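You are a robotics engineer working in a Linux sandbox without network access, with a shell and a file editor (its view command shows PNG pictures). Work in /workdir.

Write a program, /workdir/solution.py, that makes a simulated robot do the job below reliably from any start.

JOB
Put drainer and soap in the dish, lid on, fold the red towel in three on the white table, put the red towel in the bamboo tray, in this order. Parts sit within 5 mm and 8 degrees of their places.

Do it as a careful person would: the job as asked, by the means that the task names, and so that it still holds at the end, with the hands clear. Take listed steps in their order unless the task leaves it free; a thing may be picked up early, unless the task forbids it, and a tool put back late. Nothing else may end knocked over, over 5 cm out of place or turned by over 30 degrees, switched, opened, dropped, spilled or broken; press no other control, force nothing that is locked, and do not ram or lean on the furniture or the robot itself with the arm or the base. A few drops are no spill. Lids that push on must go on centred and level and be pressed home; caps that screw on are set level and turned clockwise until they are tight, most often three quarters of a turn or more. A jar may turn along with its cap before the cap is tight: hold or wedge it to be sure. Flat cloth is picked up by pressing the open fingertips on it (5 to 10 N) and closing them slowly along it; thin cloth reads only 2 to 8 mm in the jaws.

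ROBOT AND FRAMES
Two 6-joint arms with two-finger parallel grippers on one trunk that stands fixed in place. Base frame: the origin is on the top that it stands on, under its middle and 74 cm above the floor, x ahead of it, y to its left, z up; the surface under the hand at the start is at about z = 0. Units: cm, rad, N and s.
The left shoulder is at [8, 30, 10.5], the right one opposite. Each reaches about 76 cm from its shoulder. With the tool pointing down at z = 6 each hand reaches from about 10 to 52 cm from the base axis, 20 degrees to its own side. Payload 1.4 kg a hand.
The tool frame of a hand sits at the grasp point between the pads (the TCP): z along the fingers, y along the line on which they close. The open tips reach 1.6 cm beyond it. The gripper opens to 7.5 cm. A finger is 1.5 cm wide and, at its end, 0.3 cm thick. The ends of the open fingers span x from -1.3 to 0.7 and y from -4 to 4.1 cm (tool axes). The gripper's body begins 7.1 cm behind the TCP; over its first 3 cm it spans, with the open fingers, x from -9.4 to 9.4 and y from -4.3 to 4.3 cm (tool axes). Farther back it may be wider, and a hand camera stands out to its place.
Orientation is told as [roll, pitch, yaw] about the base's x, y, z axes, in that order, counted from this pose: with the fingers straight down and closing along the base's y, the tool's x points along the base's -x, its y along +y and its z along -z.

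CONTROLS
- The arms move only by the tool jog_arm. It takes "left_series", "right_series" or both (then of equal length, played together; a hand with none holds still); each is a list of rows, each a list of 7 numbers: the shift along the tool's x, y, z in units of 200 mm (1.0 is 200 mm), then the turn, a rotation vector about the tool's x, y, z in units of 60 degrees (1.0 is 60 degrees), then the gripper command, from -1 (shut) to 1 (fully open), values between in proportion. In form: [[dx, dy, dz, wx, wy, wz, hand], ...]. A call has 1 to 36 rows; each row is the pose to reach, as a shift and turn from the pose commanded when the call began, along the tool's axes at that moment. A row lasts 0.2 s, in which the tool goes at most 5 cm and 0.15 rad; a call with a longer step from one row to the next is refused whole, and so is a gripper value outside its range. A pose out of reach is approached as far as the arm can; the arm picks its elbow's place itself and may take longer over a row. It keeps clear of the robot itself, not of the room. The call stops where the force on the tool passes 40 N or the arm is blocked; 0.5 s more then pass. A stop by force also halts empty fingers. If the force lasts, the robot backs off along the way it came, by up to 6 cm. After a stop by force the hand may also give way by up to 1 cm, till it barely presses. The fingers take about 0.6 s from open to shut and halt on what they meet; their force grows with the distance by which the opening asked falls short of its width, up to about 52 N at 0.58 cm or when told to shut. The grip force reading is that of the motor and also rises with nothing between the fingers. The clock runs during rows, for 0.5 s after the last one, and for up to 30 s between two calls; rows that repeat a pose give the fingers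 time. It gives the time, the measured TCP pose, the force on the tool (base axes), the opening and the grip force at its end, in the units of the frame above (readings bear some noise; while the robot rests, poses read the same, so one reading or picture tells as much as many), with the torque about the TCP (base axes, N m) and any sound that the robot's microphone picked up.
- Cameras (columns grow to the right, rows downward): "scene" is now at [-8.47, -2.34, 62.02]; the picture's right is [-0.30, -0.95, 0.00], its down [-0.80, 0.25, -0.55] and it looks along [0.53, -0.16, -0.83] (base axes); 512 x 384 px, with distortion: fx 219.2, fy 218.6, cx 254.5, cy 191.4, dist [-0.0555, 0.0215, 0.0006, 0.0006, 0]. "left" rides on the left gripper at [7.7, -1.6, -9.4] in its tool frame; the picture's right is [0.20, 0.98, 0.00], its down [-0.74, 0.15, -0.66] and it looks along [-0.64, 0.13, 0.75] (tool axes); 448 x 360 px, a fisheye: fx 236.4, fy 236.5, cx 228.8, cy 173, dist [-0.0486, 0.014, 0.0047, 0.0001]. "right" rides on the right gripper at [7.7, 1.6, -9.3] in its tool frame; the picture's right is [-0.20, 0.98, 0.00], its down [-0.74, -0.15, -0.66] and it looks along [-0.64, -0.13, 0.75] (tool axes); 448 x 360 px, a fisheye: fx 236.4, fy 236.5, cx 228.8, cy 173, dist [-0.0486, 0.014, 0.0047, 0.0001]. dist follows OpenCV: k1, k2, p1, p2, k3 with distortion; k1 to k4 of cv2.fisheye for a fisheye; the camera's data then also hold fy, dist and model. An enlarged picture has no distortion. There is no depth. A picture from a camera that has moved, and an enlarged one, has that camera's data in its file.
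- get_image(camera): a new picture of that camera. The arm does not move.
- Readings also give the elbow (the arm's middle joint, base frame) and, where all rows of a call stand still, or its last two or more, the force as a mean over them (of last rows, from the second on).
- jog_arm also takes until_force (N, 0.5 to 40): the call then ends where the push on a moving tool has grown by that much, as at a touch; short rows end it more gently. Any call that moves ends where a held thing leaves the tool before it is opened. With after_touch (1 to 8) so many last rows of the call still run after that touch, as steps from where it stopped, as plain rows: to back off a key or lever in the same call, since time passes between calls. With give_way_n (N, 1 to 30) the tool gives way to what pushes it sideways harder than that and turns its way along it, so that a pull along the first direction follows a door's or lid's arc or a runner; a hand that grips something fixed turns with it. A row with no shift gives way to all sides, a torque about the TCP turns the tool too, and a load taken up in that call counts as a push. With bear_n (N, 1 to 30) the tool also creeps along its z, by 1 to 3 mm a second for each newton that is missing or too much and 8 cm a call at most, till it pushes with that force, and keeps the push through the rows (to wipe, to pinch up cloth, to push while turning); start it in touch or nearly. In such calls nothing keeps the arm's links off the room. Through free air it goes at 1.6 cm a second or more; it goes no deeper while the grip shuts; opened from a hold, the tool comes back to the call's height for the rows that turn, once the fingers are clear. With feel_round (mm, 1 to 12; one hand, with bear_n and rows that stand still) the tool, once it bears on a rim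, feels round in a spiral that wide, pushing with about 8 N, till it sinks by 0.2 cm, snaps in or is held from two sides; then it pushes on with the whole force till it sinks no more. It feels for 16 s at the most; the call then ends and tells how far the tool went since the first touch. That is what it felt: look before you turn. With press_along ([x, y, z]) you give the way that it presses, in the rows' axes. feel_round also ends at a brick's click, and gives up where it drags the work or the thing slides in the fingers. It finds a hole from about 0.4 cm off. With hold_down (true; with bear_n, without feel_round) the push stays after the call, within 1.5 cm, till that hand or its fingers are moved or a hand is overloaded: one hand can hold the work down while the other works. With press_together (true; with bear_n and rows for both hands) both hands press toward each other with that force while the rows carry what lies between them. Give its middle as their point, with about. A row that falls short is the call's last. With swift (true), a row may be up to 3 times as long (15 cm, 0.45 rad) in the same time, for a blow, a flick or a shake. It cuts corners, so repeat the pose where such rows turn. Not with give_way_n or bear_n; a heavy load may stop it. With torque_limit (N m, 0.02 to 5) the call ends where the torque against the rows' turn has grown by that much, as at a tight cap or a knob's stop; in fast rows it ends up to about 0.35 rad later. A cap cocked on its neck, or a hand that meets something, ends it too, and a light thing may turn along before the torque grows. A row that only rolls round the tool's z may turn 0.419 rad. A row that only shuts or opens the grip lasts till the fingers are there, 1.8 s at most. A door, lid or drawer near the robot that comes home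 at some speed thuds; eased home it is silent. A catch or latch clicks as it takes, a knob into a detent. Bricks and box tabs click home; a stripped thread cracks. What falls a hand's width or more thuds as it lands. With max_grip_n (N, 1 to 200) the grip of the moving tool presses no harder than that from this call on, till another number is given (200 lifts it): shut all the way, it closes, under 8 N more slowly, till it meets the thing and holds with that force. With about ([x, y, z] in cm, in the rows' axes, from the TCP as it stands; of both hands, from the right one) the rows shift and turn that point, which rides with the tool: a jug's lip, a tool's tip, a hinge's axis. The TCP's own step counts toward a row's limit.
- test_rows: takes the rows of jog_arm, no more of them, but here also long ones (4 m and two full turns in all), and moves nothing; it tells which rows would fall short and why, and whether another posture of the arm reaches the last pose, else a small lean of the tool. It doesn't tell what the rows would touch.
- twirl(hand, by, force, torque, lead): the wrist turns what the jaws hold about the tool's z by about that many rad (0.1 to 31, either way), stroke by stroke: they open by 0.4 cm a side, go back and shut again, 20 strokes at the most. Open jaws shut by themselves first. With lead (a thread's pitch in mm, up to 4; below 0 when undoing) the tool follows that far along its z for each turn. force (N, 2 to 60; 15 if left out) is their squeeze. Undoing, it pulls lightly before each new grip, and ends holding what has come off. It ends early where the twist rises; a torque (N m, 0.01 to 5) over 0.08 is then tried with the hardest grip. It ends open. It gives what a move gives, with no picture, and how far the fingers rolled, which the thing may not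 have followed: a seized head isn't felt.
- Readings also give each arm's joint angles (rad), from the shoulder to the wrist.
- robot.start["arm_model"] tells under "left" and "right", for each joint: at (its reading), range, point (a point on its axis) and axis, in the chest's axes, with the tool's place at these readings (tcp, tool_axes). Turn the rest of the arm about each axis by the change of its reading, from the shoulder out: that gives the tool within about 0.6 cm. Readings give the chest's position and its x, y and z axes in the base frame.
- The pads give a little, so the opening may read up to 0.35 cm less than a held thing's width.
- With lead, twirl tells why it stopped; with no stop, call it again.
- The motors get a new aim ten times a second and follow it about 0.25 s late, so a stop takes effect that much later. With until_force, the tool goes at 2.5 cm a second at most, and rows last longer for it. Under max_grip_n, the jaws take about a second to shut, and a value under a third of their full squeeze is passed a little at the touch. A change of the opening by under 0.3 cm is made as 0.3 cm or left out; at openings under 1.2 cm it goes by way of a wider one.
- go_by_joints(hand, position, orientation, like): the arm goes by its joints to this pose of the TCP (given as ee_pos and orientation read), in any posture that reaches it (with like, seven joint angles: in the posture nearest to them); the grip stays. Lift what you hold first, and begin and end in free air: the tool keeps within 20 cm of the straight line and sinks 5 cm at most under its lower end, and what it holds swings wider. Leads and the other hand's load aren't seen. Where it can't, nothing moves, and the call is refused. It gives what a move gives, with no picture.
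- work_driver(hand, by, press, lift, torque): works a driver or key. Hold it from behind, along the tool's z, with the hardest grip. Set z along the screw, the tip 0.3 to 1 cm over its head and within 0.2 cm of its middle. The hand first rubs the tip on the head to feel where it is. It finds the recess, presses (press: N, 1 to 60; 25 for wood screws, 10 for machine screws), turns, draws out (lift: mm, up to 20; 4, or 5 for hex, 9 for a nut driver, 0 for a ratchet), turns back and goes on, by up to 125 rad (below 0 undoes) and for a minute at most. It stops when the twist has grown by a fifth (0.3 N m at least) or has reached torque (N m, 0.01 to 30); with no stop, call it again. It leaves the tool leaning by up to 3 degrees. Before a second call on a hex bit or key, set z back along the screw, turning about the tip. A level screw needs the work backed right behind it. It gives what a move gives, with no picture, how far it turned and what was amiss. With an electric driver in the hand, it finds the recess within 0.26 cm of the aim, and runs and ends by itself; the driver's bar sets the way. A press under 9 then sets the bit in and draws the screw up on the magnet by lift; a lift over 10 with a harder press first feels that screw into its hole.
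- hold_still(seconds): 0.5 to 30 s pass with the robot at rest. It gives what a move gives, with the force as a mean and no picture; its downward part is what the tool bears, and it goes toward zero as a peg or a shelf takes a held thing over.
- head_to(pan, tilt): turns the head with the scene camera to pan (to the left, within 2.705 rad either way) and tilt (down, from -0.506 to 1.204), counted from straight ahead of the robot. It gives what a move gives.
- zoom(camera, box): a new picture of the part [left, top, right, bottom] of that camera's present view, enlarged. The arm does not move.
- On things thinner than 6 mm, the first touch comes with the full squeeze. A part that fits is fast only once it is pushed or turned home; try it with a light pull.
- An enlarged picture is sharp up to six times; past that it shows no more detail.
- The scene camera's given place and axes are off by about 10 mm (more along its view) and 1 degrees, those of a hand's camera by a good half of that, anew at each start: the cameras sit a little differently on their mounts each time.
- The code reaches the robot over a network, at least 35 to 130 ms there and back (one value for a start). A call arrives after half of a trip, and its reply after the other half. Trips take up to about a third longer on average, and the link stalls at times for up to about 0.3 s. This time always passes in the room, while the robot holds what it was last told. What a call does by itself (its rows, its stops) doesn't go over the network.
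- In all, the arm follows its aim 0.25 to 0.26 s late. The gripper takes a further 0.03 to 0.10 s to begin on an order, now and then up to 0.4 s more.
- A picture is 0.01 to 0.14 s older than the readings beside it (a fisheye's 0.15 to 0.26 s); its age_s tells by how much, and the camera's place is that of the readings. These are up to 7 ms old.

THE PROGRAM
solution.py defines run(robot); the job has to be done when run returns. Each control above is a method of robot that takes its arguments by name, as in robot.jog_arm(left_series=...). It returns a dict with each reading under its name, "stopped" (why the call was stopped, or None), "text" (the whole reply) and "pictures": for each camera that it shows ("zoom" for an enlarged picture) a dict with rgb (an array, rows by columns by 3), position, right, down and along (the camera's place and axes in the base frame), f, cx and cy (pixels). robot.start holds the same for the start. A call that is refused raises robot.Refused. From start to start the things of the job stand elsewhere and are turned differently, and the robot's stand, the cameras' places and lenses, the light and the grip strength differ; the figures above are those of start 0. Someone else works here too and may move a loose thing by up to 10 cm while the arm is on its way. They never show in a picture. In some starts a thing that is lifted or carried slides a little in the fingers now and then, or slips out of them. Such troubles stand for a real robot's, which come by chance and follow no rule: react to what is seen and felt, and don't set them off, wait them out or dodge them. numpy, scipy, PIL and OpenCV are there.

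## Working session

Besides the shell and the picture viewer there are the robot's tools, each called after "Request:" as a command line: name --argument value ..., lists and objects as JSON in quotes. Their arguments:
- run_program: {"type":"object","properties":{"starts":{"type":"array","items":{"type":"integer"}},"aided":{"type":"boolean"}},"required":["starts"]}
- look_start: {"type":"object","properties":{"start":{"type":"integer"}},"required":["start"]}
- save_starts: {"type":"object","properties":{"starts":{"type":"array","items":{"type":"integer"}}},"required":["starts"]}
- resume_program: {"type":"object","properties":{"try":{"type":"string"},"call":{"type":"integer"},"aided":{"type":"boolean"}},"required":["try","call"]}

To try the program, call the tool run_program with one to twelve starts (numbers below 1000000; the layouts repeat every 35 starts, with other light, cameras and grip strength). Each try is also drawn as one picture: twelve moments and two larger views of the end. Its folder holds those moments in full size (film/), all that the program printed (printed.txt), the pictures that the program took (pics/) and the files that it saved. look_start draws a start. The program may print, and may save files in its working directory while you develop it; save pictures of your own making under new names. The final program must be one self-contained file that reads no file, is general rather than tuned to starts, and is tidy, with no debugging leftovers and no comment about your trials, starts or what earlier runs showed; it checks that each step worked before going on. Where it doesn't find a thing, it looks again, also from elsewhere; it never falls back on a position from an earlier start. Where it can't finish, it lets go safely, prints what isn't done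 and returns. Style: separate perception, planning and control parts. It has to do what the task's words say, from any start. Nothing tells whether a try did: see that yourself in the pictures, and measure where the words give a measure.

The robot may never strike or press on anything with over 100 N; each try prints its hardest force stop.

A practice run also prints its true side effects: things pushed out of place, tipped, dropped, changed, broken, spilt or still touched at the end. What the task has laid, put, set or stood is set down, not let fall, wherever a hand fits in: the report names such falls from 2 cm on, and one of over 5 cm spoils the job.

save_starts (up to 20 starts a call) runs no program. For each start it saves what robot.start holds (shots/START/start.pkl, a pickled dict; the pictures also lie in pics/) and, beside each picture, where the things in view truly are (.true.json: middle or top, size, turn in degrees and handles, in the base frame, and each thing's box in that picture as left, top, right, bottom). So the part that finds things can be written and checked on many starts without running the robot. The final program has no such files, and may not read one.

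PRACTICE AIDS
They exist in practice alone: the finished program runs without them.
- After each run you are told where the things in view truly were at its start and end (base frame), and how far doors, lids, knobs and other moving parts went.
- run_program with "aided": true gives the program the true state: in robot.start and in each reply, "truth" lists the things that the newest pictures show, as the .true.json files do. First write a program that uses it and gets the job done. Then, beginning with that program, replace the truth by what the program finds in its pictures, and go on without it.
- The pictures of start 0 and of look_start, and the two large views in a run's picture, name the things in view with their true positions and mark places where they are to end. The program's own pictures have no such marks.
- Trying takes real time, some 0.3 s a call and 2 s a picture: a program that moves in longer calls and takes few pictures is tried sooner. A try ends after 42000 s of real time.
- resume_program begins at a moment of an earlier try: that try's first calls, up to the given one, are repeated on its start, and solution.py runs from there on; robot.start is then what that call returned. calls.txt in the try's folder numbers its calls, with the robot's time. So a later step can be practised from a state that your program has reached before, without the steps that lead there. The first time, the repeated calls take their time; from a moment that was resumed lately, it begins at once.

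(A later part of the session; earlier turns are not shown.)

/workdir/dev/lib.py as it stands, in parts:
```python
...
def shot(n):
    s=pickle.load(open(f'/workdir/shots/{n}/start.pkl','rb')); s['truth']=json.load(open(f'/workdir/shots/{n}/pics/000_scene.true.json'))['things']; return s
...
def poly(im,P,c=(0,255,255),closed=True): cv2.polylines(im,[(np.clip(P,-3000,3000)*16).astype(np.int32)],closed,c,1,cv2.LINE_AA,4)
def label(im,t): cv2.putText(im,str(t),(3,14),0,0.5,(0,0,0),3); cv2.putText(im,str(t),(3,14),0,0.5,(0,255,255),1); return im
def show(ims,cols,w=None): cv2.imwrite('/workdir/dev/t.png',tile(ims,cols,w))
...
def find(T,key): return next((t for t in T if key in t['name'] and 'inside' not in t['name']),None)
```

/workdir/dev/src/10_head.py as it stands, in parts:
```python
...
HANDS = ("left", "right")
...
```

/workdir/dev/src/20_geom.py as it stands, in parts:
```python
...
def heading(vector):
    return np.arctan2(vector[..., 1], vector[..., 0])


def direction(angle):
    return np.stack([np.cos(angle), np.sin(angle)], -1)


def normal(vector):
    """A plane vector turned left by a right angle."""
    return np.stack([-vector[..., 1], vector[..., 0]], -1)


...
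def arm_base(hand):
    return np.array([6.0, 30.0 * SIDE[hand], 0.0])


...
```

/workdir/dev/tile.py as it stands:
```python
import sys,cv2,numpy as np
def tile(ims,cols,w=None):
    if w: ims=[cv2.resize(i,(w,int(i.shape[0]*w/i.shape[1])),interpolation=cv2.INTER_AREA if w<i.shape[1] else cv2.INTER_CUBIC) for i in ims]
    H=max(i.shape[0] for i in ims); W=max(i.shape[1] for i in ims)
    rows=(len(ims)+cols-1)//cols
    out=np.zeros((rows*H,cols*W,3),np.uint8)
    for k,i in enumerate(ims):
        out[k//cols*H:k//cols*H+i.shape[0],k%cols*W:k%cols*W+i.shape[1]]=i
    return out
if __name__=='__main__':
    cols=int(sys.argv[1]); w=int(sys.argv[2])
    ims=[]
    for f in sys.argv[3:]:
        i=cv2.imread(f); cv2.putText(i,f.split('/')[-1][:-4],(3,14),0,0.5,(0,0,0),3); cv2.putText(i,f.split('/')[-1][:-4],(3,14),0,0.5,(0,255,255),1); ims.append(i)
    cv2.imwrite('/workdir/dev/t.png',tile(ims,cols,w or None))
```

Request:
run_program --starts '[22,57,92,127,162,197,232,267,302,337,372,407]' --aided true

```text
start 22: the program ran to its end; ended at 93 s after 63 calls; force stops 0; side effects: none; picture: runs/015_start22/film.png
truly, at the start (base frame, cm): teal soap dish middle [40.7, -32.2, 0.7], turned 68.0 degrees; slatted soap drainer middle [54.8, -23.7, 0.7], turned -55.0 degrees; purple soap bar middle [40.3, -18.0, 1.0], turned 157.0 degrees; teal china lid middle [19.0, -24.3, 3.2], turned 99.0 degrees; red towel middle [36.9, 2.7, 1.9], its own corners [[49.1, 10.4, 0.3], [33.4, 8.9, 0.4], [17.2, -0.2, 3.1], [43.8, -9.5, 0.3]], 32% lying open; white table top [31.4, 6.0, 0.0], turned 81.0 degrees; bamboo tray inside top [47.0, 38.8, 0.6], turned 67.0 degrees; bamboo tray middle [47.0, 38.8, 1.4], turned 67.0 degrees
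truly, at the end (base frame, cm): teal soap dish middle [40.7, -32.2, 0.7], turned 68.0 degrees; slatted soap drainer middle [54.8, -23.7, 0.7], turned -55.0 degrees; purple soap bar middle [40.3, -18.0, 1.0], turned 157.0 degrees; teal china lid middle [18.9, -16.1, 3.2], turned 102.0 degrees; red towel middle [49.4, 37.4, 2.6], its own corners [[48.4, 22.6, 6.3], [58.3, 46.6, 3.1], [45.6, 52.7, 3.2], [40.1, 25.9, 2.4]], 32% lying open; white table top [31.4, 6.0, 0.0], turned 81.0 degrees; bamboo tray inside top [47.0, 38.8, 0.6], turned 67.0 degrees; bamboo tray middle [47.0, 38.8, 1.4], turned 67.0 degrees

start 57: the program ran to its end; ended at 86 s after 63 calls; force stops 0; side effects: none; picture: runs/015_start57/film.png
truly, at the start (base frame, cm): teal soap dish middle [40.7, -32.2, 0.7], turned 68.0 degrees; slatted soap drainer middle [54.8, -23.7, 0.7], turned -55.0 degrees; purple soap bar middle [40.3, -18.0, 1.0], turned 157.0 degrees; teal china lid middle [19.0, -24.3, 3.2], turned 99.0 degrees; red towel middle [36.9, 2.7, 1.9], its own corners [[49.1, 10.4, 0.3], [33.4, 8.9, 0.4], [17.2, -0.2, 3.1], [43.8, -9.5, 0.3]], 32% lying open; white table top [31.4, 6.0, 0.0], turned 81.0 degrees; bamboo tray inside top [47.0, 38.8, 0.6], turned 67.0 degrees; bamboo tray middle [47.0, 38.8, 1.4], turned 67.0 degrees
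truly, at the end (base frame, cm): teal soap dish middle [40.7, -32.2, 0.7], turned 68.0 degrees; slatted soap drainer middle [54.8, -23.7, 0.7], turned -55.0 degrees; purple soap bar middle [40.3, -18.0, 1.0], turned 157.0 degrees; teal china lid middle [19.0, -24.3, 3.2], turned 99.0 degrees; red towel middle [50.2, 39.5, 2.1], its own corners [[58.0, 25.9, 0.9], [61.5, 51.7, 0.3], [52.3, 38.4, 0.9], [36.8, 25.4, 2.4]], 39% lying open; white table top [31.4, 6.0, 0.0], turned 81.0 degrees; bamboo tray inside top [47.0, 38.8, 0.6], turned 67.0 degrees; bamboo tray middle [47.0, 38.8, 1.4], turned 67.0 degrees

start 92: the program ran to its end; ended at 59 s after 46 calls; force stops 0; side effects: welcome towel is still touched; picture: runs/015_start92/film.png
truly, at the start (base frame, cm): teal soap dish middle [40.7, -32.2, 0.7], turned 68.0 degrees; slatted soap drainer middle [54.8, -23.7, 0.7], turned -55.0 degrees; purple soap bar middle [40.3, -18.0, 1.0], turned 157.0 degrees; teal china lid middle [19.0, -24.3, 3.2], turned 99.0 degrees; red towel middle [36.9, 2.7, 1.9], its own corners [[49.1, 10.4, 0.3], [33.4, 8.9, 0.4], [17.2, -0.2, 3.1], [43.8, -9.5, 0.3]], 32% lying open; white table top [31.4, 6.0, 0.0], turned 81.0 degrees; bamboo tray inside top [47.0, 38.8, 0.6], turned 67.0 degrees; bamboo tray middle [47.0, 38.8, 1.4], turned 67.0 degrees
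truly, at the end (base frame, cm): teal soap dish middle [40.7, -32.2, 0.7], turned 68.0 degrees; slatted soap drainer middle [54.8, -23.7, 0.7], turned -55.0 degrees; purple soap bar middle [40.3, -18.0, 1.0], turned 157.0 degrees; teal china lid middle [19.0, -24.3, 3.2], turned 99.0 degrees; red towel middle [33.3, -0.2, 1.0], its own corners [[52.0, -16.0, 0.3], [52.0, 12.4, 3.2], [24.5, 11.2, 1.6], [26.5, -10.5, 0.8]], 68% lying open; white table top [31.4, 6.0, 0.0], turned 81.0 degrees; bamboo tray inside top [47.0, 38.8, 0.6], turned 67.0 degrees; bamboo tray middle [47.0, 38.8, 1.4], turned 67.0 degrees

start 127: the program ran to its end; ended at 64 s after 52 calls; force stops 0; side effects: none; picture: runs/015_start127/film.png
truly, at the start (base frame, cm): teal soap dish middle [40.7, -32.2, 0.7], turned 68.0 degrees; slatted soap drainer middle [54.8, -23.7, 0.7], turned -55.0 degrees; purple soap bar middle [40.3, -18.0, 1.0], turned 157.0 degrees; teal china lid middle [19.0, -24.3, 3.2], turned 99.0 degrees; red towel middle [36.9, 2.7, 1.9], its own corners [[49.1, 10.4, 0.3], [33.4, 8.9, 0.4], [17.2, -0.2, 3.1], [43.8, -9.5, 0.3]], 32% lying open; white table top [31.4, 6.0, 0.0], turned 81.0 degrees; bamboo tray inside top [47.0, 38.8, 0.6], turned 67.0 degrees; bamboo tray middle [47.0, 38.8, 1.4], turned 67.0 degrees
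truly, at the end (base frame, cm): teal soap dish middle [40.7, -32.2, 0.7], turned 68.0 degrees; slatted soap drainer middle [54.8, -23.7, 0.7], turned -55.0 degrees; purple soap bar middle [40.3, -18.0, 1.0], turned 157.0 degrees; teal china lid middle [19.0, -24.3, 3.2], turned 99.0 degrees; red towel middle [31.4, 0.9, 0.8], its own corners [[50.3, -15.2, 0.3], [52.4, 14.1, 0.3], [21.1, 11.2, 1.5], [23.4, -13.2, 1.5]], 69% lying open; white table top [31.4, 6.0, 0.0], turned 81.0 degrees; bamboo tray inside top [47.0, 38.8, 0.6], turned 67.0 degrees; bamboo tray middle [47.0, 38.8, 1.4], turned 67.0 degrees

start 162: the program ran to its end; ended at 91 s after 61 calls; force stops 0; side effects: none; picture: runs/015_start162/film.png
truly, at the start (base frame, cm): teal soap dish middle [40.7, -32.2, 0.7], turned 68.0 degrees; slatted soap drainer middle [54.8, -23.7, 0.7], turned -55.0 degrees; purple soap bar middle [40.3, -18.0, 1.0], turned 157.0 degrees; teal china lid middle [19.0, -24.3, 3.2], turned 99.0 degrees; red towel middle [36.9, 2.7, 1.9], its own corners [[49.1, 10.4, 0.3], [33.4, 8.9, 0.4], [17.2, -0.2, 3.1], [43.8, -9.5, 0.3]], 32% lying open; white table top [31.4, 6.0, 0.0], turned 81.0 degrees; bamboo tray inside top [47.0, 38.8, 0.6], turned 67.0 degrees; bamboo tray middle [47.0, 38.8, 1.4], turned 67.0 degrees
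truly, at the end (base frame, cm): teal soap dish middle [40.7, -32.2, 0.7], turned 68.0 degrees; slatted soap drainer middle [54.8, -23.7, 0.7], turned -55.0 degrees; purple soap bar middle [40.3, -18.0, 1.0], turned 157.0 degrees; teal china lid middle [19.0, -24.3, 3.2], turned 99.0 degrees; red towel middle [47.8, 34.9, 1.9], its own corners [[55.3, 22.1, 4.1], [63.4, 47.2, 4.4], [29.5, 42.1, 2.6], [37.0, 15.5, 0.3]], 56% lying open; white table top [31.4, 6.0, 0.0], turned 81.0 degrees; bamboo tray inside top [47.0, 38.8, 0.6], turned 67.0 degrees; bamboo tray middle [47.0, 38.8, 1.4], turned 67.0 degrees

start 197: the program ran to its end; ended at 104 s after 66 calls; force stops 0; side effects: none; picture: runs/015_start197/film.png
truly, at the start (base frame, cm): teal soap dish middle [40.7, -32.2, 0.7], turned 68.0 degrees; slatted soap drainer middle [54.8, -23.7, 0.7], turned -55.0 degrees; purple soap bar middle [40.3, -18.0, 1.0], turned 157.0 degrees; teal china lid middle [19.0, -24.3, 3.2], turned 99.0 degrees; red towel middle [36.9, 2.7, 1.9], its own corners [[49.1, 10.4, 0.3], [33.4, 8.9, 0.4], [17.2, -0.2, 3.1], [43.8, -9.5, 0.3]], 32% lying open; white table top [31.4, 6.0, 0.0], turned 81.0 degrees; bamboo tray inside top [47.0, 38.8, 0.6], turned 67.0 degrees; bamboo tray middle [47.0, 38.8, 1.4], turned 67.0 degrees
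truly, at the end (base frame, cm): teal soap dish middle [40.7, -32.2, 0.7], turned 68.0 degrees; slatted soap drainer middle [54.8, -23.7, 0.7], turned -55.0 degrees; purple soap bar middle [40.3, -18.0, 1.0], turned 157.0 degrees; teal china lid middle [19.0, -24.3, 3.2], turned 99.0 degrees; red towel middle [44.9, 33.3, 2.1], its own corners [[52.2, 20.2, 2.7], [44.3, 44.3, 0.9], [27.2, 40.0, 4.1], [36.2, 12.8, 0.3]], 52% lying open; white table top [31.4, 6.0, 0.0], turned 81.0 degrees; bamboo tray inside top [47.0, 38.8, 0.6], turned 67.0 degrees; bamboo tray middle [47.0, 38.8, 1.4], turned 67.0 degrees

start 232: the program ran to its end; ended at 123 s after 80 calls; force stops 0; side effects: none; picture: runs/015_start232/film.png
truly, at the start (base frame, cm): teal soap dish middle [40.7, -32.2, 0.7], turned 68.0 degrees; slatted soap drainer middle [54.8, -23.7, 0.7], turned -55.0 degrees; purple soap bar middle [40.3, -18.0, 1.0], turned 157.0 degrees; teal china lid middle [19.0, -24.3, 3.2], turned 99.0 degrees; red towel middle [36.9, 2.7, 1.9], its own corners [[49.1, 10.4, 0.3], [33.4, 8.9, 0.4], [17.2, -0.2, 3.1], [43.8, -9.5, 0.3]], 32% lying open; white table top [31.4, 6.0, 0.0], turned 81.0 degrees; bamboo tray inside top [47.0, 38.8, 0.6], turned 67.0 degrees; bamboo tray middle [47.0, 38.8, 1.4], turned 67.0 degrees
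truly, at the end (base frame, cm): teal soap dish middle [40.7, -32.2, 0.7], turned 68.0 degrees; slatted soap drainer middle [54.8, -23.7, 0.7], turned -55.0 degrees; purple soap bar middle [40.3, -18.0, 1.0], turned 157.0 degrees; teal china lid middle [19.0, -24.3, 3.2], turned 99.0 degrees; red towel middle [48.1, 35.7, 2.6], its own corners [[44.0, 29.0, 3.2], [55.0, 46.9, 0.9], [54.9, 32.7, 0.9], [39.0, 19.3, 0.3]], 28% lying open; white table top [31.4, 6.0, 0.0], turned 81.0 degrees; bamboo tray inside top [47.5, 39.8, 0.6], turned 67.0 degrees; bamboo tray middle [47.5, 39.8, 1.4], turned 67.0 degrees

start 267: the program ran to its end; ended at 56 s after 52 calls; force stops 0; side effects: none; picture: runs/015_start267/film.png
truly, at the start (base frame, cm): teal soap dish middle [40.7, -32.2, 0.7], turned 68.0 degrees; slatted soap drainer middle [54.8, -23.7, 0.7], turned -55.0 degrees; purple soap bar middle [40.3, -18.0, 1.0], turned 157.0 degrees; teal china lid middle [19.0, -24.3, 3.2], turned 99.0 degrees; red towel middle [36.9, 2.7, 1.9], its own corners [[49.1, 10.4, 0.3], [33.4, 8.9, 0.4], [17.2, -0.2, 3.1], [43.8, -9.5, 0.3]], 32% lying open; white table top [31.4, 6.0, 0.0], turned 81.0 degrees; bamboo tray inside top [47.0, 38.8, 0.6], turned 67.0 degrees; bamboo tray middle [47.0, 38.8, 1.4], turned 67.0 degrees
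truly, at the end (base frame, cm): teal soap dish middle [40.7, -32.2, 0.7], turned 68.0 degrees; slatted soap drainer middle [54.8, -23.7, 0.7], turned -55.0 degrees; purple soap bar middle [40.3, -18.0, 1.0], turned 157.0 degrees; teal china lid middle [19.0, -24.3, 3.2], turned 99.0 degrees; red towel middle [31.4, 0.8, 0.7], its own corners [[51.1, -14.9, 0.3], [52.2, 14.5, 0.3], [19.8, 13.0, 1.7], [24.3, -13.4, 0.9]], 71% lying open; white table top [31.4, 6.0, 0.0], turned 81.0 degrees; bamboo tray middle [47.0, 38.8, 1.4], turned 67.0 degrees

start 302: the program ran to its end; ended at 97 s after 63 calls; force stops 0; side effects: none; picture: runs/015_start302/film.png
truly, at the start (base frame, cm): teal soap dish middle [40.7, -32.2, 0.7], turned 68.0 degrees; slatted soap drainer middle [54.8, -23.7, 0.7], turned -55.0 degrees; purple soap bar middle [40.3, -18.0, 1.0], turned 157.0 degrees; teal china lid middle [19.0, -24.3, 3.2], turned 99.0 degrees; red towel middle [36.9, 2.7, 1.9], its own corners [[49.1, 10.4, 0.3], [33.4, 8.9, 0.4], [17.2, -0.2, 3.1], [43.8, -9.5, 0.3]], 32% lying open; white table top [31.4, 6.0, 0.0], turned 81.0 degrees; bamboo tray inside top [47.0, 38.8, 0.6], turned 67.0 degrees; bamboo tray middle [47.0, 38.8, 1.4], turned 67.0 degrees
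truly, at the end (base frame, cm): teal soap dish middle [40.7, -32.2, 0.7], turned 68.0 degrees; slatted soap drainer middle [54.8, -23.7, 0.7], turned -55.0 degrees; purple soap bar middle [40.3, -18.0, 1.0], turned 157.0 degrees; teal china lid middle [19.0, -24.3, 3.2], turned 99.0 degrees; red towel middle [46.1, 33.7, 2.1], its own corners [[42.7, 26.3, 4.4], [45.9, 46.3, 0.9], [32.7, 31.0, 3.1], [50.9, 12.6, 3.1]], 36% lying open; white table top [31.4, 6.0, 0.0], turned 81.0 degrees; bamboo tray inside top [47.0, 38.8, 0.6], turned 67.0 degrees; bamboo tray middle [47.0, 38.8, 1.4], turned 67.0 degrees

start 337: the program ran to its end; ended at 83 s after 61 calls; force stops 0; side effects: none; picture: runs/015_start337/film.png
truly, at the start (base frame, cm): teal soap dish middle [40.7, -32.2, 0.7], turned 68.0 degrees; slatted soap drainer middle [54.8, -23.7, 0.7], turned -55.0 degrees; purple soap bar middle [40.3, -18.0, 1.0], turned 157.0 degrees; teal china lid middle [19.0, -24.3, 3.2], turned 99.0 degrees; red towel middle [36.9, 2.7, 1.9], its own corners [[49.1, 10.4, 0.3], [33.4, 8.9, 0.4], [17.2, -0.2, 3.1], [43.8, -9.5, 0.3]], 32% lying open; white table top [31.4, 6.0, 0.0], turned 81.0 degrees; bamboo tray inside top [47.0, 38.8, 0.6], turned 67.0 degrees; bamboo tray middle [47.0, 38.8, 1.4], turned 67.0 degrees
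truly, at the end (base frame, cm): teal soap dish middle [40.7, -32.2, 0.7], turned 68.0 degrees; slatted soap drainer middle [54.8, -23.7, 0.7], turned -55.0 degrees; purple soap bar middle [40.3, -18.0, 1.0], turned 157.0 degrees; teal china lid middle [19.0, -24.3, 3.2], turned 99.0 degrees; red towel middle [36.9, 10.2, 1.1], its own corners [[58.0, 17.9, 0.3], [41.0, 33.1, 3.0], [24.8, 14.4, 0.6], [26.8, -14.4, 0.3]], 65% lying open; white table top [31.4, 6.0, 0.0], turned 81.0 degrees; bamboo tray inside top [47.5, 40.0, 0.6], turned 67.0 degrees; bamboo tray middle [47.5, 40.0, 1.4], turned 67.0 degrees

start 372: the program ran to its end; ended at 58 s after 46 calls; force stops 0; side effects: welcome towel is still touched; picture: runs/015_start372/film.png
truly, at the start (base frame, cm): teal soap dish middle [40.7, -32.2, 0.7], turned 68.0 degrees; slatted soap drainer middle [54.8, -23.7, 0.7], turned -55.0 degrees; purple soap bar middle [40.3, -18.0, 1.0], turned 157.0 degrees; teal china lid middle [19.0, -24.3, 3.2], turned 99.0 degrees; red towel middle [36.9, 2.7, 1.9], its own corners [[49.1, 10.4, 0.3], [33.4, 8.9, 0.4], [17.2, -0.2, 3.1], [43.8, -9.5, 0.3]], 32% lying open; white table top [31.4, 6.0, 0.0], turned 81.0 degrees; bamboo tray inside top [47.0, 38.8, 0.6], turned 67.0 degrees; bamboo tray middle [47.0, 38.8, 1.4], turned 67.0 degrees
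truly, at the end (base frame, cm): teal soap dish middle [40.7, -32.2, 0.7], turned 68.0 degrees; slatted soap drainer middle [54.8, -23.7, 0.7], turned -55.0 degrees; purple soap bar middle [40.3, -18.0, 1.0], turned 157.0 degrees; teal china lid middle [19.0, -24.3, 3.2], turned 99.0 degrees; red towel middle [33.2, 0.7, 0.9], its own corners [[53.2, -13.9, 0.3], [49.6, 12.9, 1.8], [24.0, 11.2, 1.4], [25.4, -13.2, 1.5]], 67% lying open; white table top [31.4, 6.0, 0.0], turned 81.0 degrees; bamboo tray inside top [47.0, 38.8, 0.6], turned 67.0 degrees; bamboo tray middle [47.0, 38.8, 1.4], turned 67.0 degrees

start 407: the program ran to its end; ended at 64 s after 52 calls; force stops 0; side effects: welcome towel is still touched; picture: runs/015_start407/film.png
truly, at the start (base frame, cm): teal soap dish middle [40.7, -32.2, 0.7], turned 68.0 degrees; slatted soap drainer middle [54.8, -23.7, 0.7], turned -55.0 degrees; purple soap bar middle [40.3, -18.0, 1.0], turned 157.0 degrees; teal china lid middle [19.0, -24.3, 3.2], turned 99.0 degrees; red towel middle [36.9, 2.7, 1.9], its own corners [[49.1, 10.4, 0.3], [33.4, 8.9, 0.4], [17.2, -0.2, 3.1], [43.8, -9.5, 0.3]], 32% lying open; white table top [31.4, 6.0, 0.0], turned 81.0 degrees; bamboo tray inside top [47.0, 38.8, 0.6], turned 67.0 degrees; bamboo tray middle [47.0, 38.8, 1.4], turned 67.0 degrees
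truly, at the end (base frame, cm): teal soap dish middle [40.7, -32.2, 0.7], turned 68.0 degrees; slatted soap drainer middle [54.8, -23.7, 0.7], turned -55.0 degrees; purple soap bar middle [40.3, -18.0, 1.0], turned 157.0 degrees; teal china lid middle [19.0, -24.3, 3.2], turned 99.0 degrees; red towel middle [32.2, -0.9, 0.6], its own corners [[48.6, -14.3, 0.3], [55.4, 13.3, 0.3], [8.4, 10.7, 0.3], [16.2, -16.7, 0.3]], 88% lying open; white table top [31.4, 6.0, 0.0], turned 81.0 degrees; bamboo tray middle [47.0, 38.8, 1.4], turned 67.0 degrees
```

```bash
cd /workdir && for n in 22 57 92 127 162 197 232 267 302 337 372 407; do echo "== $n"; grep -E "variant|shut|carry grip|FAILED|CRASH|spacing|Failed" runs/015_start$n/out.txt | cut -d' ' -f3- | cut -c1-90 | tr '\n' ';'; echo; done; python3 dev/tile.py 6 300 $(for n in 22 57 162 197 232 302 337; do ls runs/015_start$n/*_{flat0,hang1,z1,z2,fold,end}.png 2>/dev/null; done)
```

```text
== 22
variant [B,3.20,1.30,1.60] press 0;right shut 0.40 lift 0.40 50.80;left shut 0.40 lift 0.32 7.80;left shut 0.40 lift 0.40 50.90;right shut 0.47 lift 0.47 12.50;spacing 26.62;carry grip 0.94 0.90 51.50;
== 57
variant [A,3.20,1.30,1.50] press 1;right shut 0.41 lift 0.41 51.30;left shut 0.25 lift 0.25 51.20;left shut 0.35 lift 0.35 51.10;right shut 0.81 lift 0.23 51.00;spacing 23.80;carry grip 1.06 0.90 50.90;
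== 92
variant [C,3.20,2.00,0] press 2;right shut 0.41 lift 0.41 50.60;left shut 0.41 lift 0.34 8.80;left shut 0.41 lift 0.37 6.90;right shut 0.00 lift 0.00 39.60;right shut 0.00 lift 0.00 38.70;right shut 0.00 lift 0.00 39.00;FAILED Traceback (most recent call last):;  Rs,xy=pinch2(robot,a,eyes,cor,v,tag='p1'); note('spacing',np.linalg.norm(xy['left']-xy[';  raise Failed('no pinch');pinch;
== 127
variant [B,2.40,1.20,1.60] press 3;right shut 0.41 lift 0.41 51.40;left shut 0.44 lift 0.33 6.10;left shut 0.00 lift 0.00 37.90;right shut 0.00 lift 0.00 39.10;left shut 0.04 lift 0.00 0.10;right shut 0.00 lift 0.00 39.40;left shut 0.00 lift 0.00 37.80;right shut 0.00 lift 0.00 39.60;FAILED Traceback (most recent call last):;  Rs,xy=pinch2(robot,a,eyes,cor,v,tag='p1'); note('spacing',np.linalg.norm(xy['left']-xy[';  raise Failed('no pinch');pinch;
== 162
variant [B,3.20,1.30,1.60] carpet6 4;right shut 0.42 lift 0.41 50.50;left shut 0.43 lift 0.35 7.40;left shut 0.39 lift 0.38 50.70;right shut 0.38 lift 0.38 50.90;spacing 26.37;carry grip 0.83 0.64 16.90;
== 197
variant [A,3.20,1.30,1.50] carpet6 5;right shut 0.43 lift 0.41 50.80;left shut 0.43 lift 0.00 39.30;left shut 0.46 lift 0.46 16.50;left shut 0.38 lift 0.36 51.20;right shut 0.29 lift 0.29 50.90;spacing 23.71;carry grip 0.60 0.50 35.60;
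== 232
variant [C,3.20,2.00,0] carpet6 0;right shut 0.42 lift 0.42 50.90;left shut 0.28 lift 0.00 0.00;left shut 0.45 lift 0.00 38.70;left shut 0.48 lift 0.34 9.80;left shut 0.36 lift 0.34 50.80;right shut 0.53 lift 0.00 39.50;right shut 0.62 lift 0.56 6.70;spacing 22.87;carry grip 0.84 0.78 39.40;
== 267
variant [B,2.40,1.20,1.60] carpet6 1;right shut 0.42 lift 0.42 51.00;left shut 0.38 lift 0.32 9.20;left shut 0.00 lift 0.00 36.80;right shut 0.00 lift 0.00 34.90;left shut 0.00 lift 0.00 39.10;right shut 0.00 lift 0.00 39.30;left shut 0.00 lift 0.00 39.60;right shut 0.00 lift 0.00 39.30;FAILED Traceback (most recent call last):;  Rs,xy=pinch2(robot,a,eyes,cor,v,tag='p1'); note('spacing',np.linalg.norm(xy['left']-xy[';  raise Failed('no pinch');pinch;
== 302
variant [B,3.20,1.30,1.60] carpet0 2;right shut 0.39 lift 0.39 51.20;left shut 0.42 lift 0.32 10.10;left shut 0.78 lift 0.46 7.70;right shut 0.73 lift 0.43 51.00;spacing 24.12;carry grip 0.43 0.41 50.80;
== 337
variant [A,3.20,1.30,1.50] carpet0 3;right shut 0.41 lift 0.41 50.70;left shut 0.49 lift 0.38 6.20;left shut 0.81 lift 0.79 34.00;right shut 0.29 lift 0.29 51.00;spacing 24.06;carry grip 0.00 0.00 36.10;
== 372
variant [C,3.20,2.00,0] carpet0 4;right shut 0.39 lift 0.39 50.70;left shut 0.24 lift 0.24 51.10;left shut 0.48 lift 0.48 13.10;right shut 0.12 lift 0.00 39.40;right shut 0.15 lift 0.06 0.00;right shut 0.00 lift 0.00 39.60;FAILED Traceback (most recent call last):;  Rs,xy=pinch2(robot,a,eyes,cor,v,tag='p1'); note('spacing',np.linalg.norm(xy['left']-xy[';  raise Failed('no pinch');pinch;
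== 407
variant [B,2.40,1.20,1.60] carpet0 5;right shut 0.42 lift 0.41 51.10;left shut 0.43 lift 0.34 6.00;left shut 0.00 lift 0.00 37.40;right shut 0.00 lift 0.00 39.50;left shut 0.00 lift 0.00 39.30;right shut 0.00 lift 0.00 38.90;left shut 0.00 lift 0.00 38.20;right shut 0.71 lift 0.22 51.00;FAILED Traceback (most recent call last):;  Rs,xy=pinch2(robot,a,eyes,cor,v,tag='p1'); note('spacing',np.linalg.norm(xy['left']-xy[';  raise Failed('no pinch');pinch;
```

View /workdir/dev/t.png

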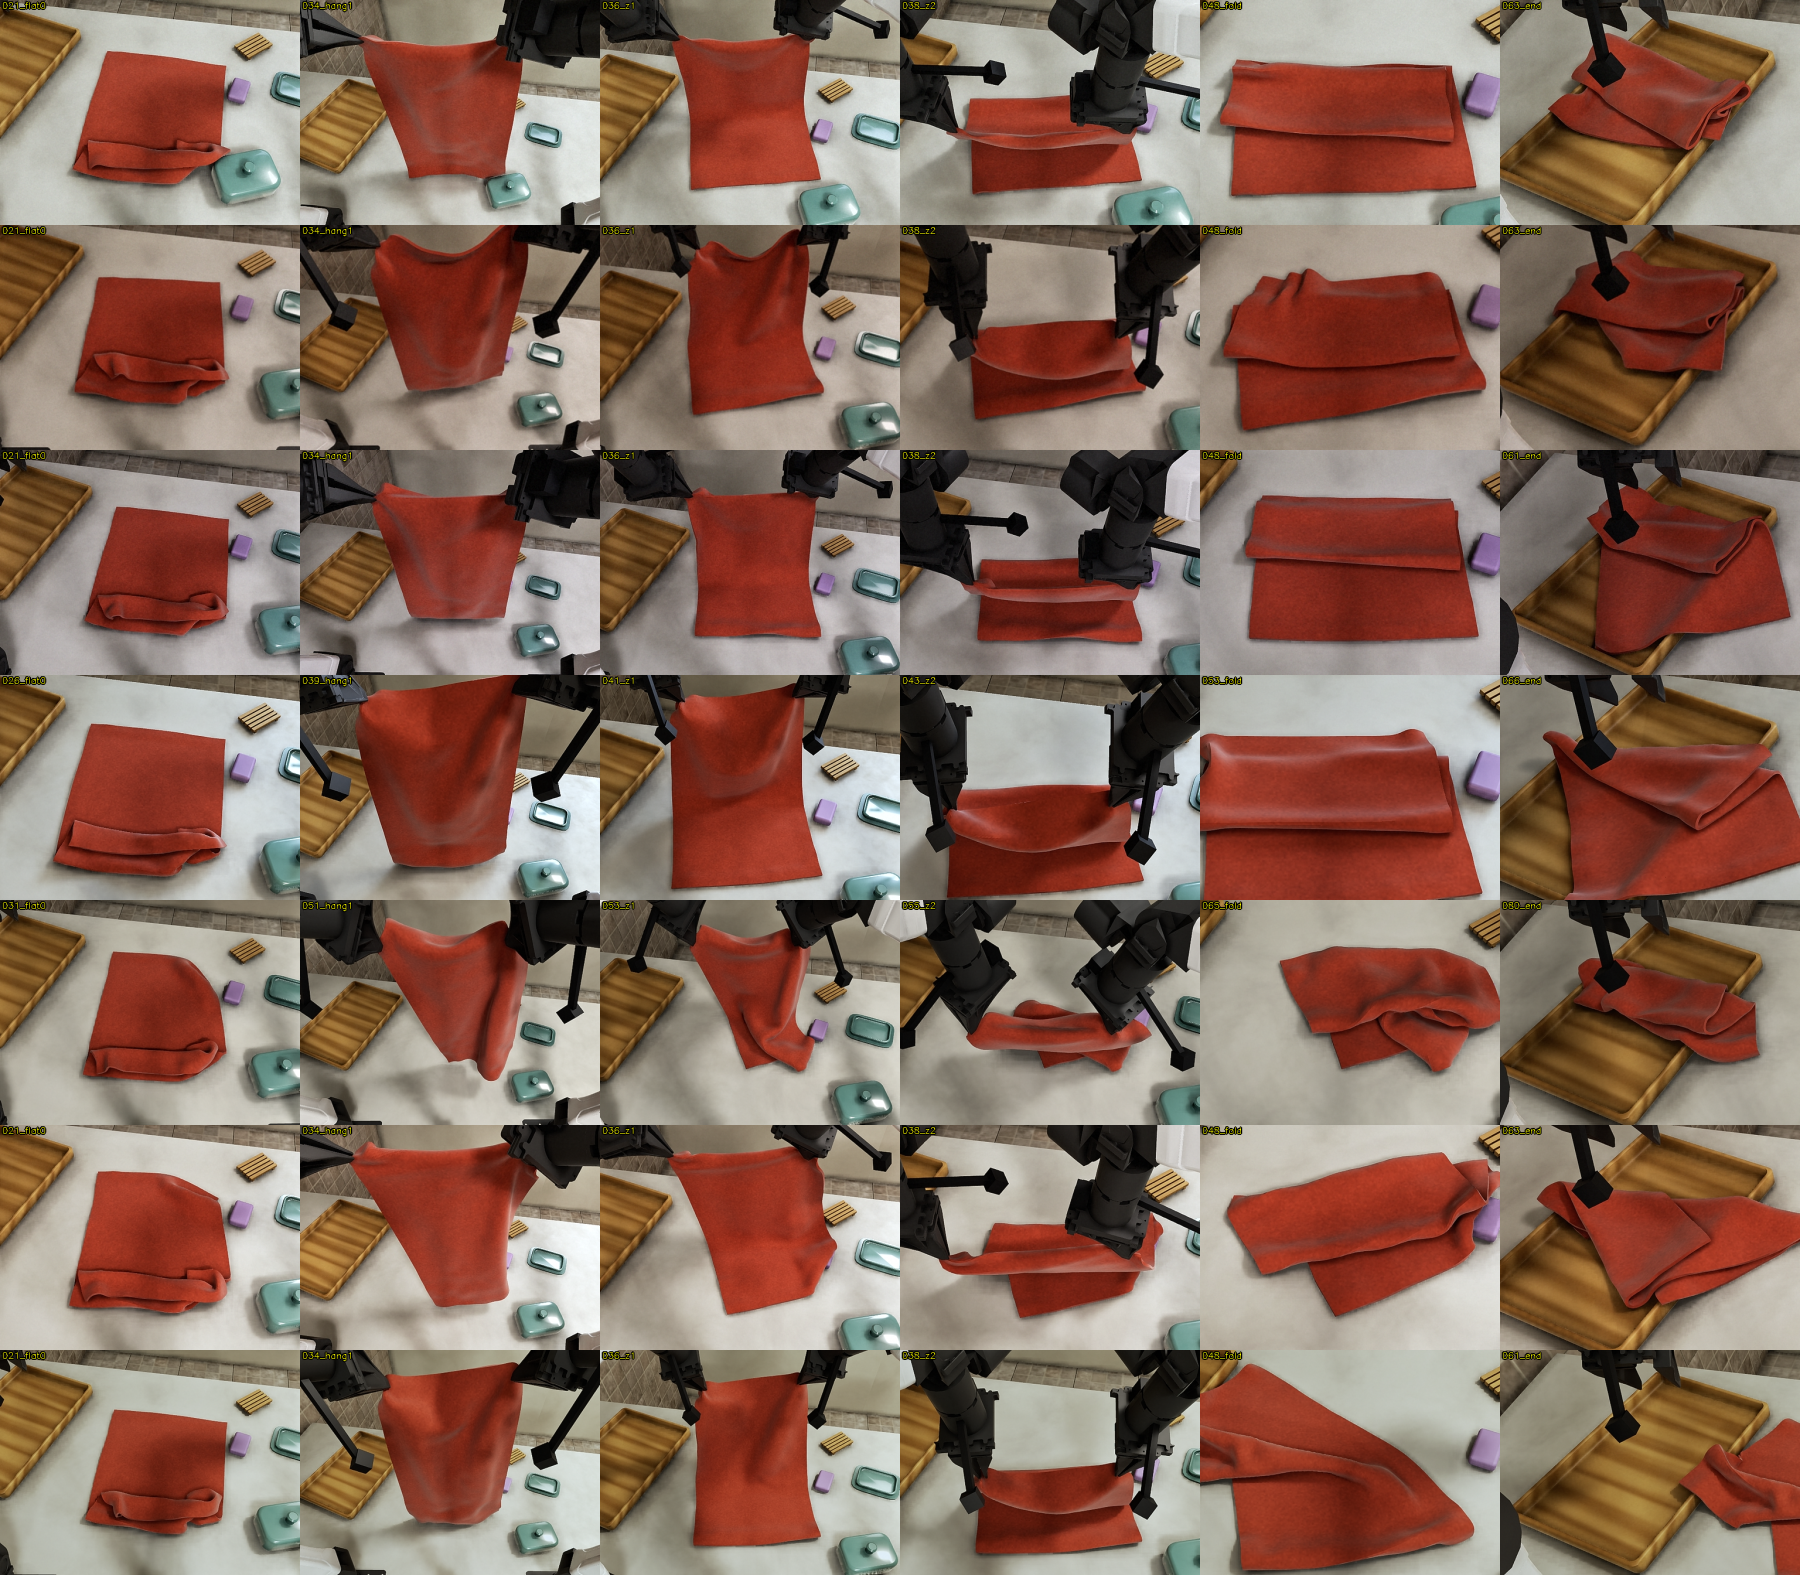

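```bash
cd /workdir && for n in 22 162; do echo "== $n"; grep -E "flat0|hang|z1|z2|fold|pressed|seen|end" runs/015_start$n/out.txt | cut -d' ' -f3- | cut -c1-150; done; python3 dev/tile.py 6 300 $(for n in 22 162; do ls runs/015_start$n/*_{p1a,p1b,d1,o1}_*.png runs/015_start$n/*_{ka,kb,kc}_left.png runs/015_start$n/*_khang.png 2>/dev/null; done)
```

```text
== 22
right pressed [-0.4,-0.19,0.42] [6.60,2.50,12.70]
left pressed [-0.3,0.19,0.49] [3.00,-5.50,15.50]
flat0 [[48.40,-16.10,0.30],[53.60,13.20,0.30],[20.80,13.50,1.70],[23.20,-13.50,4.10]] 0.68 5.50
left seen [-0.1,-0.5] 0.00 0.90
right seen [0.0,-0.4] 0.00 0.96
left pressed [-0.17,-0.07,0.43] [8.60,-2.40,7.30]
right pressed [-0.09,-0.26,0.29] [5.90,2.70,8.40]
hang1 [[27.90,-12.30,43.10],[29.40,14.80,41.50],[24.00,13.00,0.30],[24.60,-15.50,2.40]] 0.10 44.80
z1 [[48.30,-12.80,22.60],[48.30,16.00,21.80],[24.20,13.30,0.30],[26.70,-15.90,0.30]] 0.50 24.80
z2 [[29.80,-13.30,10.30],[30.40,16.00,10.30],[24.20,13.30,0.30],[26.70,-15.90,0.30]] 0.44 13.20
fold [[42.60,-13.50,1.70],[45.40,15.70,2.30],[25.40,14.40,0.30],[26.40,-15.40,0.30]] 0.44 3.80
khang [[47.00,17.90,4.20],[45.70,29.90,29.40],[34.50,26.90,23.30],[41.60,27.20,0.30]] 0.10 32.90
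end [[48.40,22.60,6.30],[58.30,46.60,3.10],[45.60,52.70,3.20],[40.10,25.90,2.40]] 0.32 6.50
== 162
right pressed [-0.38,-0.08,0.43] [8.40,3.30,13.60]
left pressed [-0.31,0.32,0.49] [2.60,-5.50,17.80]
flat0 [[49.60,-16.20,0.30],[53.70,13.40,0.30],[21.00,10.80,1.40],[23.00,-13.00,1.10]] 0.70 4.30
left seen [-0.2,-0.5] 0.05 0.84
right seen [-0.1,-0.3] 0.00 0.95
left pressed [-0.24,-0.11,0.43] [5.10,0.00,6.60]
right pressed [-0.37,-0.15,0.29] [5.10,3.50,8.80]
hang1 [[27.70,-11.90,42.30],[29.20,14.80,41.80],[28.60,13.50,1.00],[26.90,-15.60,1.60]] 0.09 44.70
z1 [[48.00,-12.60,21.80],[48.50,15.70,22.30],[28.00,14.10,0.60],[26.00,-15.10,0.30]] 0.51 24.80
z2 [[29.30,-13.10,10.00],[30.50,15.50,10.30],[28.00,14.10,0.60],[26.00,-15.10,0.30]] 0.41 13.20
fold [[51.20,-13.70,0.40],[51.60,15.60,0.30],[26.60,14.50,0.30],[27.30,-15.10,0.30]] 0.54 2.60
end [[55.30,22.10,4.10],[63.40,47.20,4.40],[29.50,42.10,2.60],[37.00,15.50,0.30]] 0.56 7.10
```

View /workdir/dev/t.png

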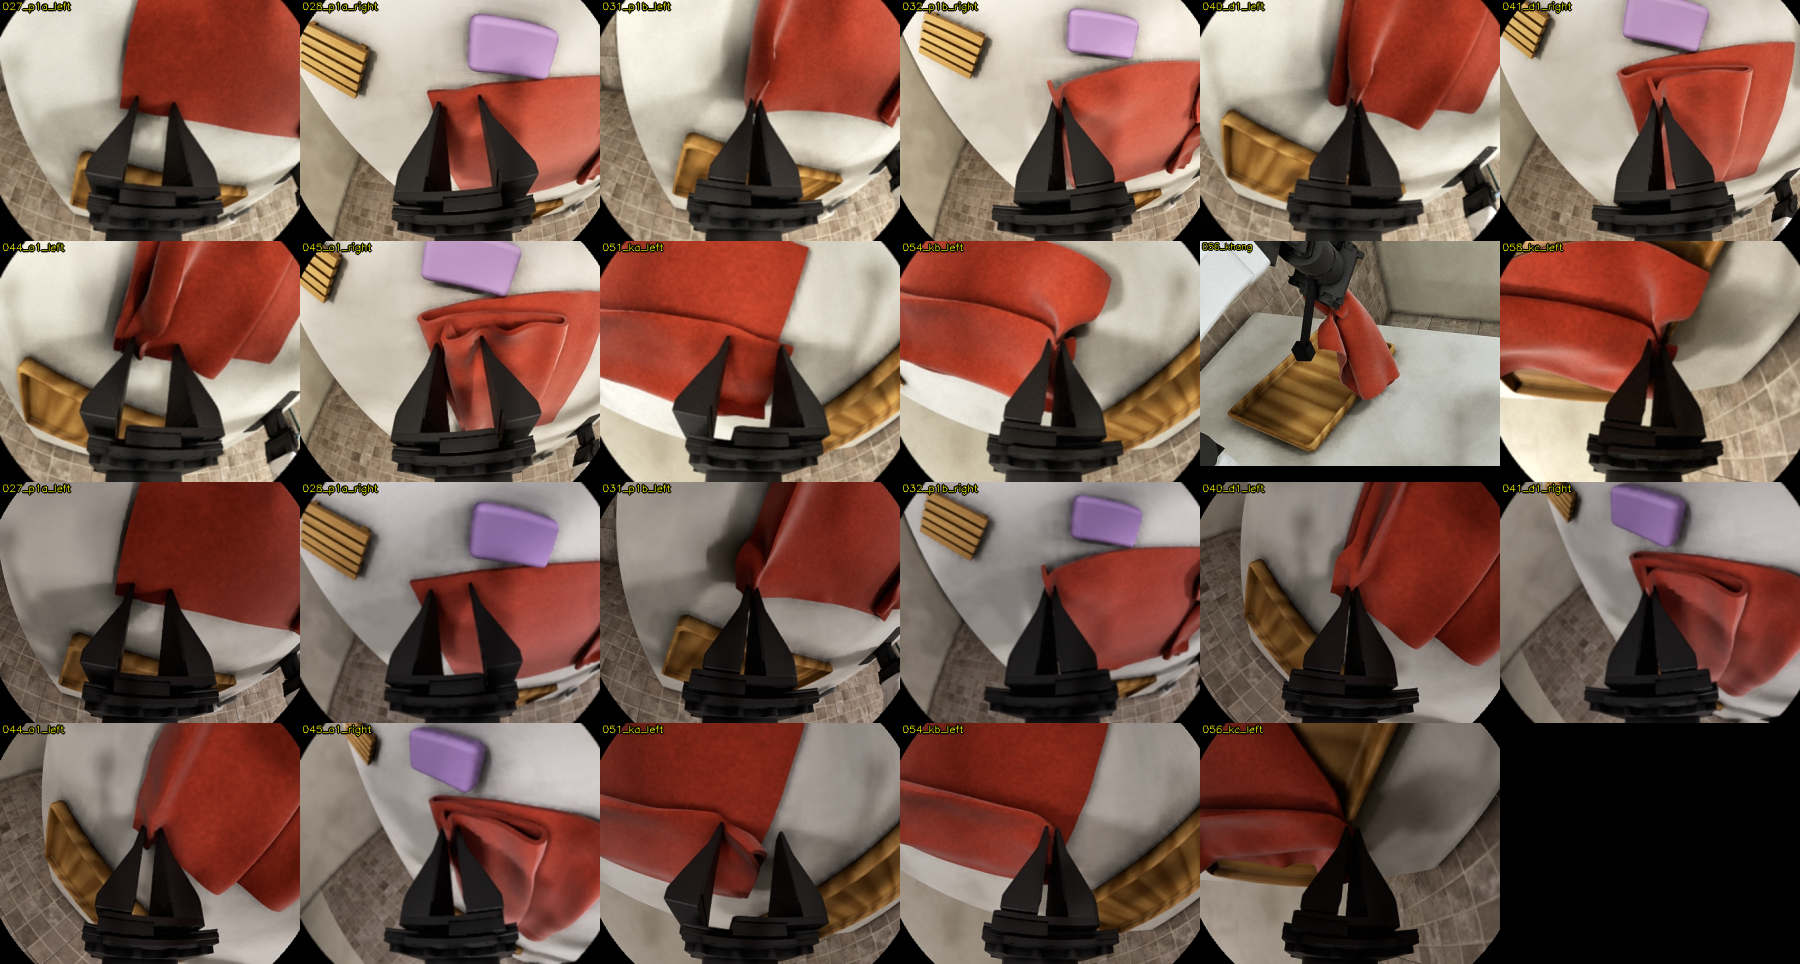

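```bash
cd /workdir
cat > dev/t5.py <<'EOF'
exec(open('/workdir/dev/lib.py').read())
ims=[]
for n in range(35):
    T=shot(n)['truth']; im=np.full((300,360,3),255,np.uint8); px=lambda P:np.stack([180-np.asarray(P)[...,1]*2.1,230-np.asarray(P)[...,0]*2.1],-1)
    def rect(t,c,k='centre'):
        d=direction(np.radians(t['yaw'])); s=t['size']; P=np.array(t[k][:2])+np.array([[a*s[0]/2*d+b*s[1]/2*normal(d)][0] for a,b in ((1,1),(1,-1),(-1,-1),(-1,1))]); poly(im,px(P),c)
    tb=find(T,'table'); 
    if tb: rect(tb,(0,0,0),'top')
    for k,c in (('tray',(0,120,200)),('dish',(160,160,0)),('drainer',(0,120,200)),('soap bar',(200,0,200)),('lid',(0,160,0))):
        t=find(T,k)
        if t: rect(t,c)
    tw=find(T,'towel'); 
    if tw: poly(im,px(np.array(tw['own_corners'])),(0,0,255))
    for h in HANDS: cv2.circle(im,tuple(px(arm_base(h)).astype(int).tolist()),10,(0,0,0))
    cv2.circle(im,tuple(px(arm_base('right')).astype(int).tolist()),int(70*2.1),(200,200,200)); cv2.circle(im,tuple(px(arm_base('left')).astype(int).tolist()),int(70*2.1),(200,200,200)); cv2.circle(im,(180,230),5,(0,0,0))
    t=find(T,'tray')
    if t:
        c=np.array(t['centre'][:2]); d=direction(np.radians(t['yaw']))*np.sign(t['size'][0]-t['size'][1]); d=d if t['size'][0]>t['size'][1] else normal(d); E=[c+12*d,c-12*d]; E.sort(key=lambda e:np.linalg.norm(e-[6,-30]))
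        print(n,c.round(),round(np.degrees(heading(E[1]-E[0]))),'near end from right %.0f, from left %.0f; other end from left %.0f'%(np.linalg.norm(E[0]-[6,-30]),np.linalg.norm(E[0]-[6,30]),np.linalg.norm(E[1]-[6,30])))
    ims.append(label(im,n))
show(ims,7,270)
EOF
python3 dev/t5.py
```

```text
0 [47. 47.] 7 near end from right 81, from left 33; other end from left 56
1 [78. 42.] 134 near end from right 103, from left 81; other end from left 67
2 [56. 55.] 142 near end from right 97, from left 62; other end from left 52
3 [37. 34.] 7 near end from right 65, from left 20; other end from left 44
4 [36. 46.] -2 near end from right 78, from left 24; other end from left 45
5 [40. 38.] 149 near end from right 76, from left 45; other end from left 28
6 [43. 44.] 148 near end from right 83, from left 48; other end from left 34
7 [39. 31.] -10 near end from right 66, from left 21; other end from left 45
8 [37. 38.] 0 near end from right 70, from left 21; other end from left 44
9 [35. 44.] -3 near end from right 77, from left 22; other end from left 43
10 [31. 44.] 19 near end from right 71, from left 17; other end from left 40
11 [38. 25.] -9 near end from right 60, from left 20; other end from left 44
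12 [42. 43.] -24 near end from right 82, from left 30; other end from left 47
13 [53. 50.] 124 near end from right 88, from left 55; other end from left 50
14 [66. 41.] 119 near end from right 90, from left 66; other end from left 59
15 [62. 47.] -25 near end from right 94, from left 51; other end from left 68
16 [40. 26.] -13 near end from right 62, from left 22; other end from left 46
17 [49. 40.] -24 near end from right 81, from left 35; other end from left 54
18 [55. 51.] -25 near end from right 94, from left 46; other end from left 62
19 [29. 52.] -5 near end from right 84, from left 26; other end from left 41
20 [45. 46.] -21 near end from right 85, from left 34; other end from left 52
21 [40. 30.] 15 near end from right 61, from left 22; other end from left 46
22 [47. 39.] -23 near end from right 79, from left 33; other end from left 52
23 [40. 37.] 12 near end from right 68, from left 22; other end from left 46
24 [45. 19.] -23 near end from right 61, from left 28; other end from left 52
25 [39. 36.] -6 near end from right 71, from left 23; other end from left 46
26 [70. 52.] 130 near end from right 103, from left 73; other end from left 65
27 [42. 25.] -23 near end from right 65, from left 25; other end from left 48
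28 [47. 56.] -19 near end from right 94, from left 42; other end from left 57
29 [40. 42.] 0 near end from right 75, from left 25; other end from left 48
30 [38. 50.] -8 near end from right 84, from left 29; other end from left 47
31 [70. 37.] -36 near end from right 92, from left 56; other end from left 74
32 [37. 39.] -4 near end from right 73, from left 22; other end from left 44
33 [22. 59.] 5 near end from right 88, from left 28; other end from left 41
34 [42. 44.] -19 near end from right 81, from left 30; other end from left 49
```

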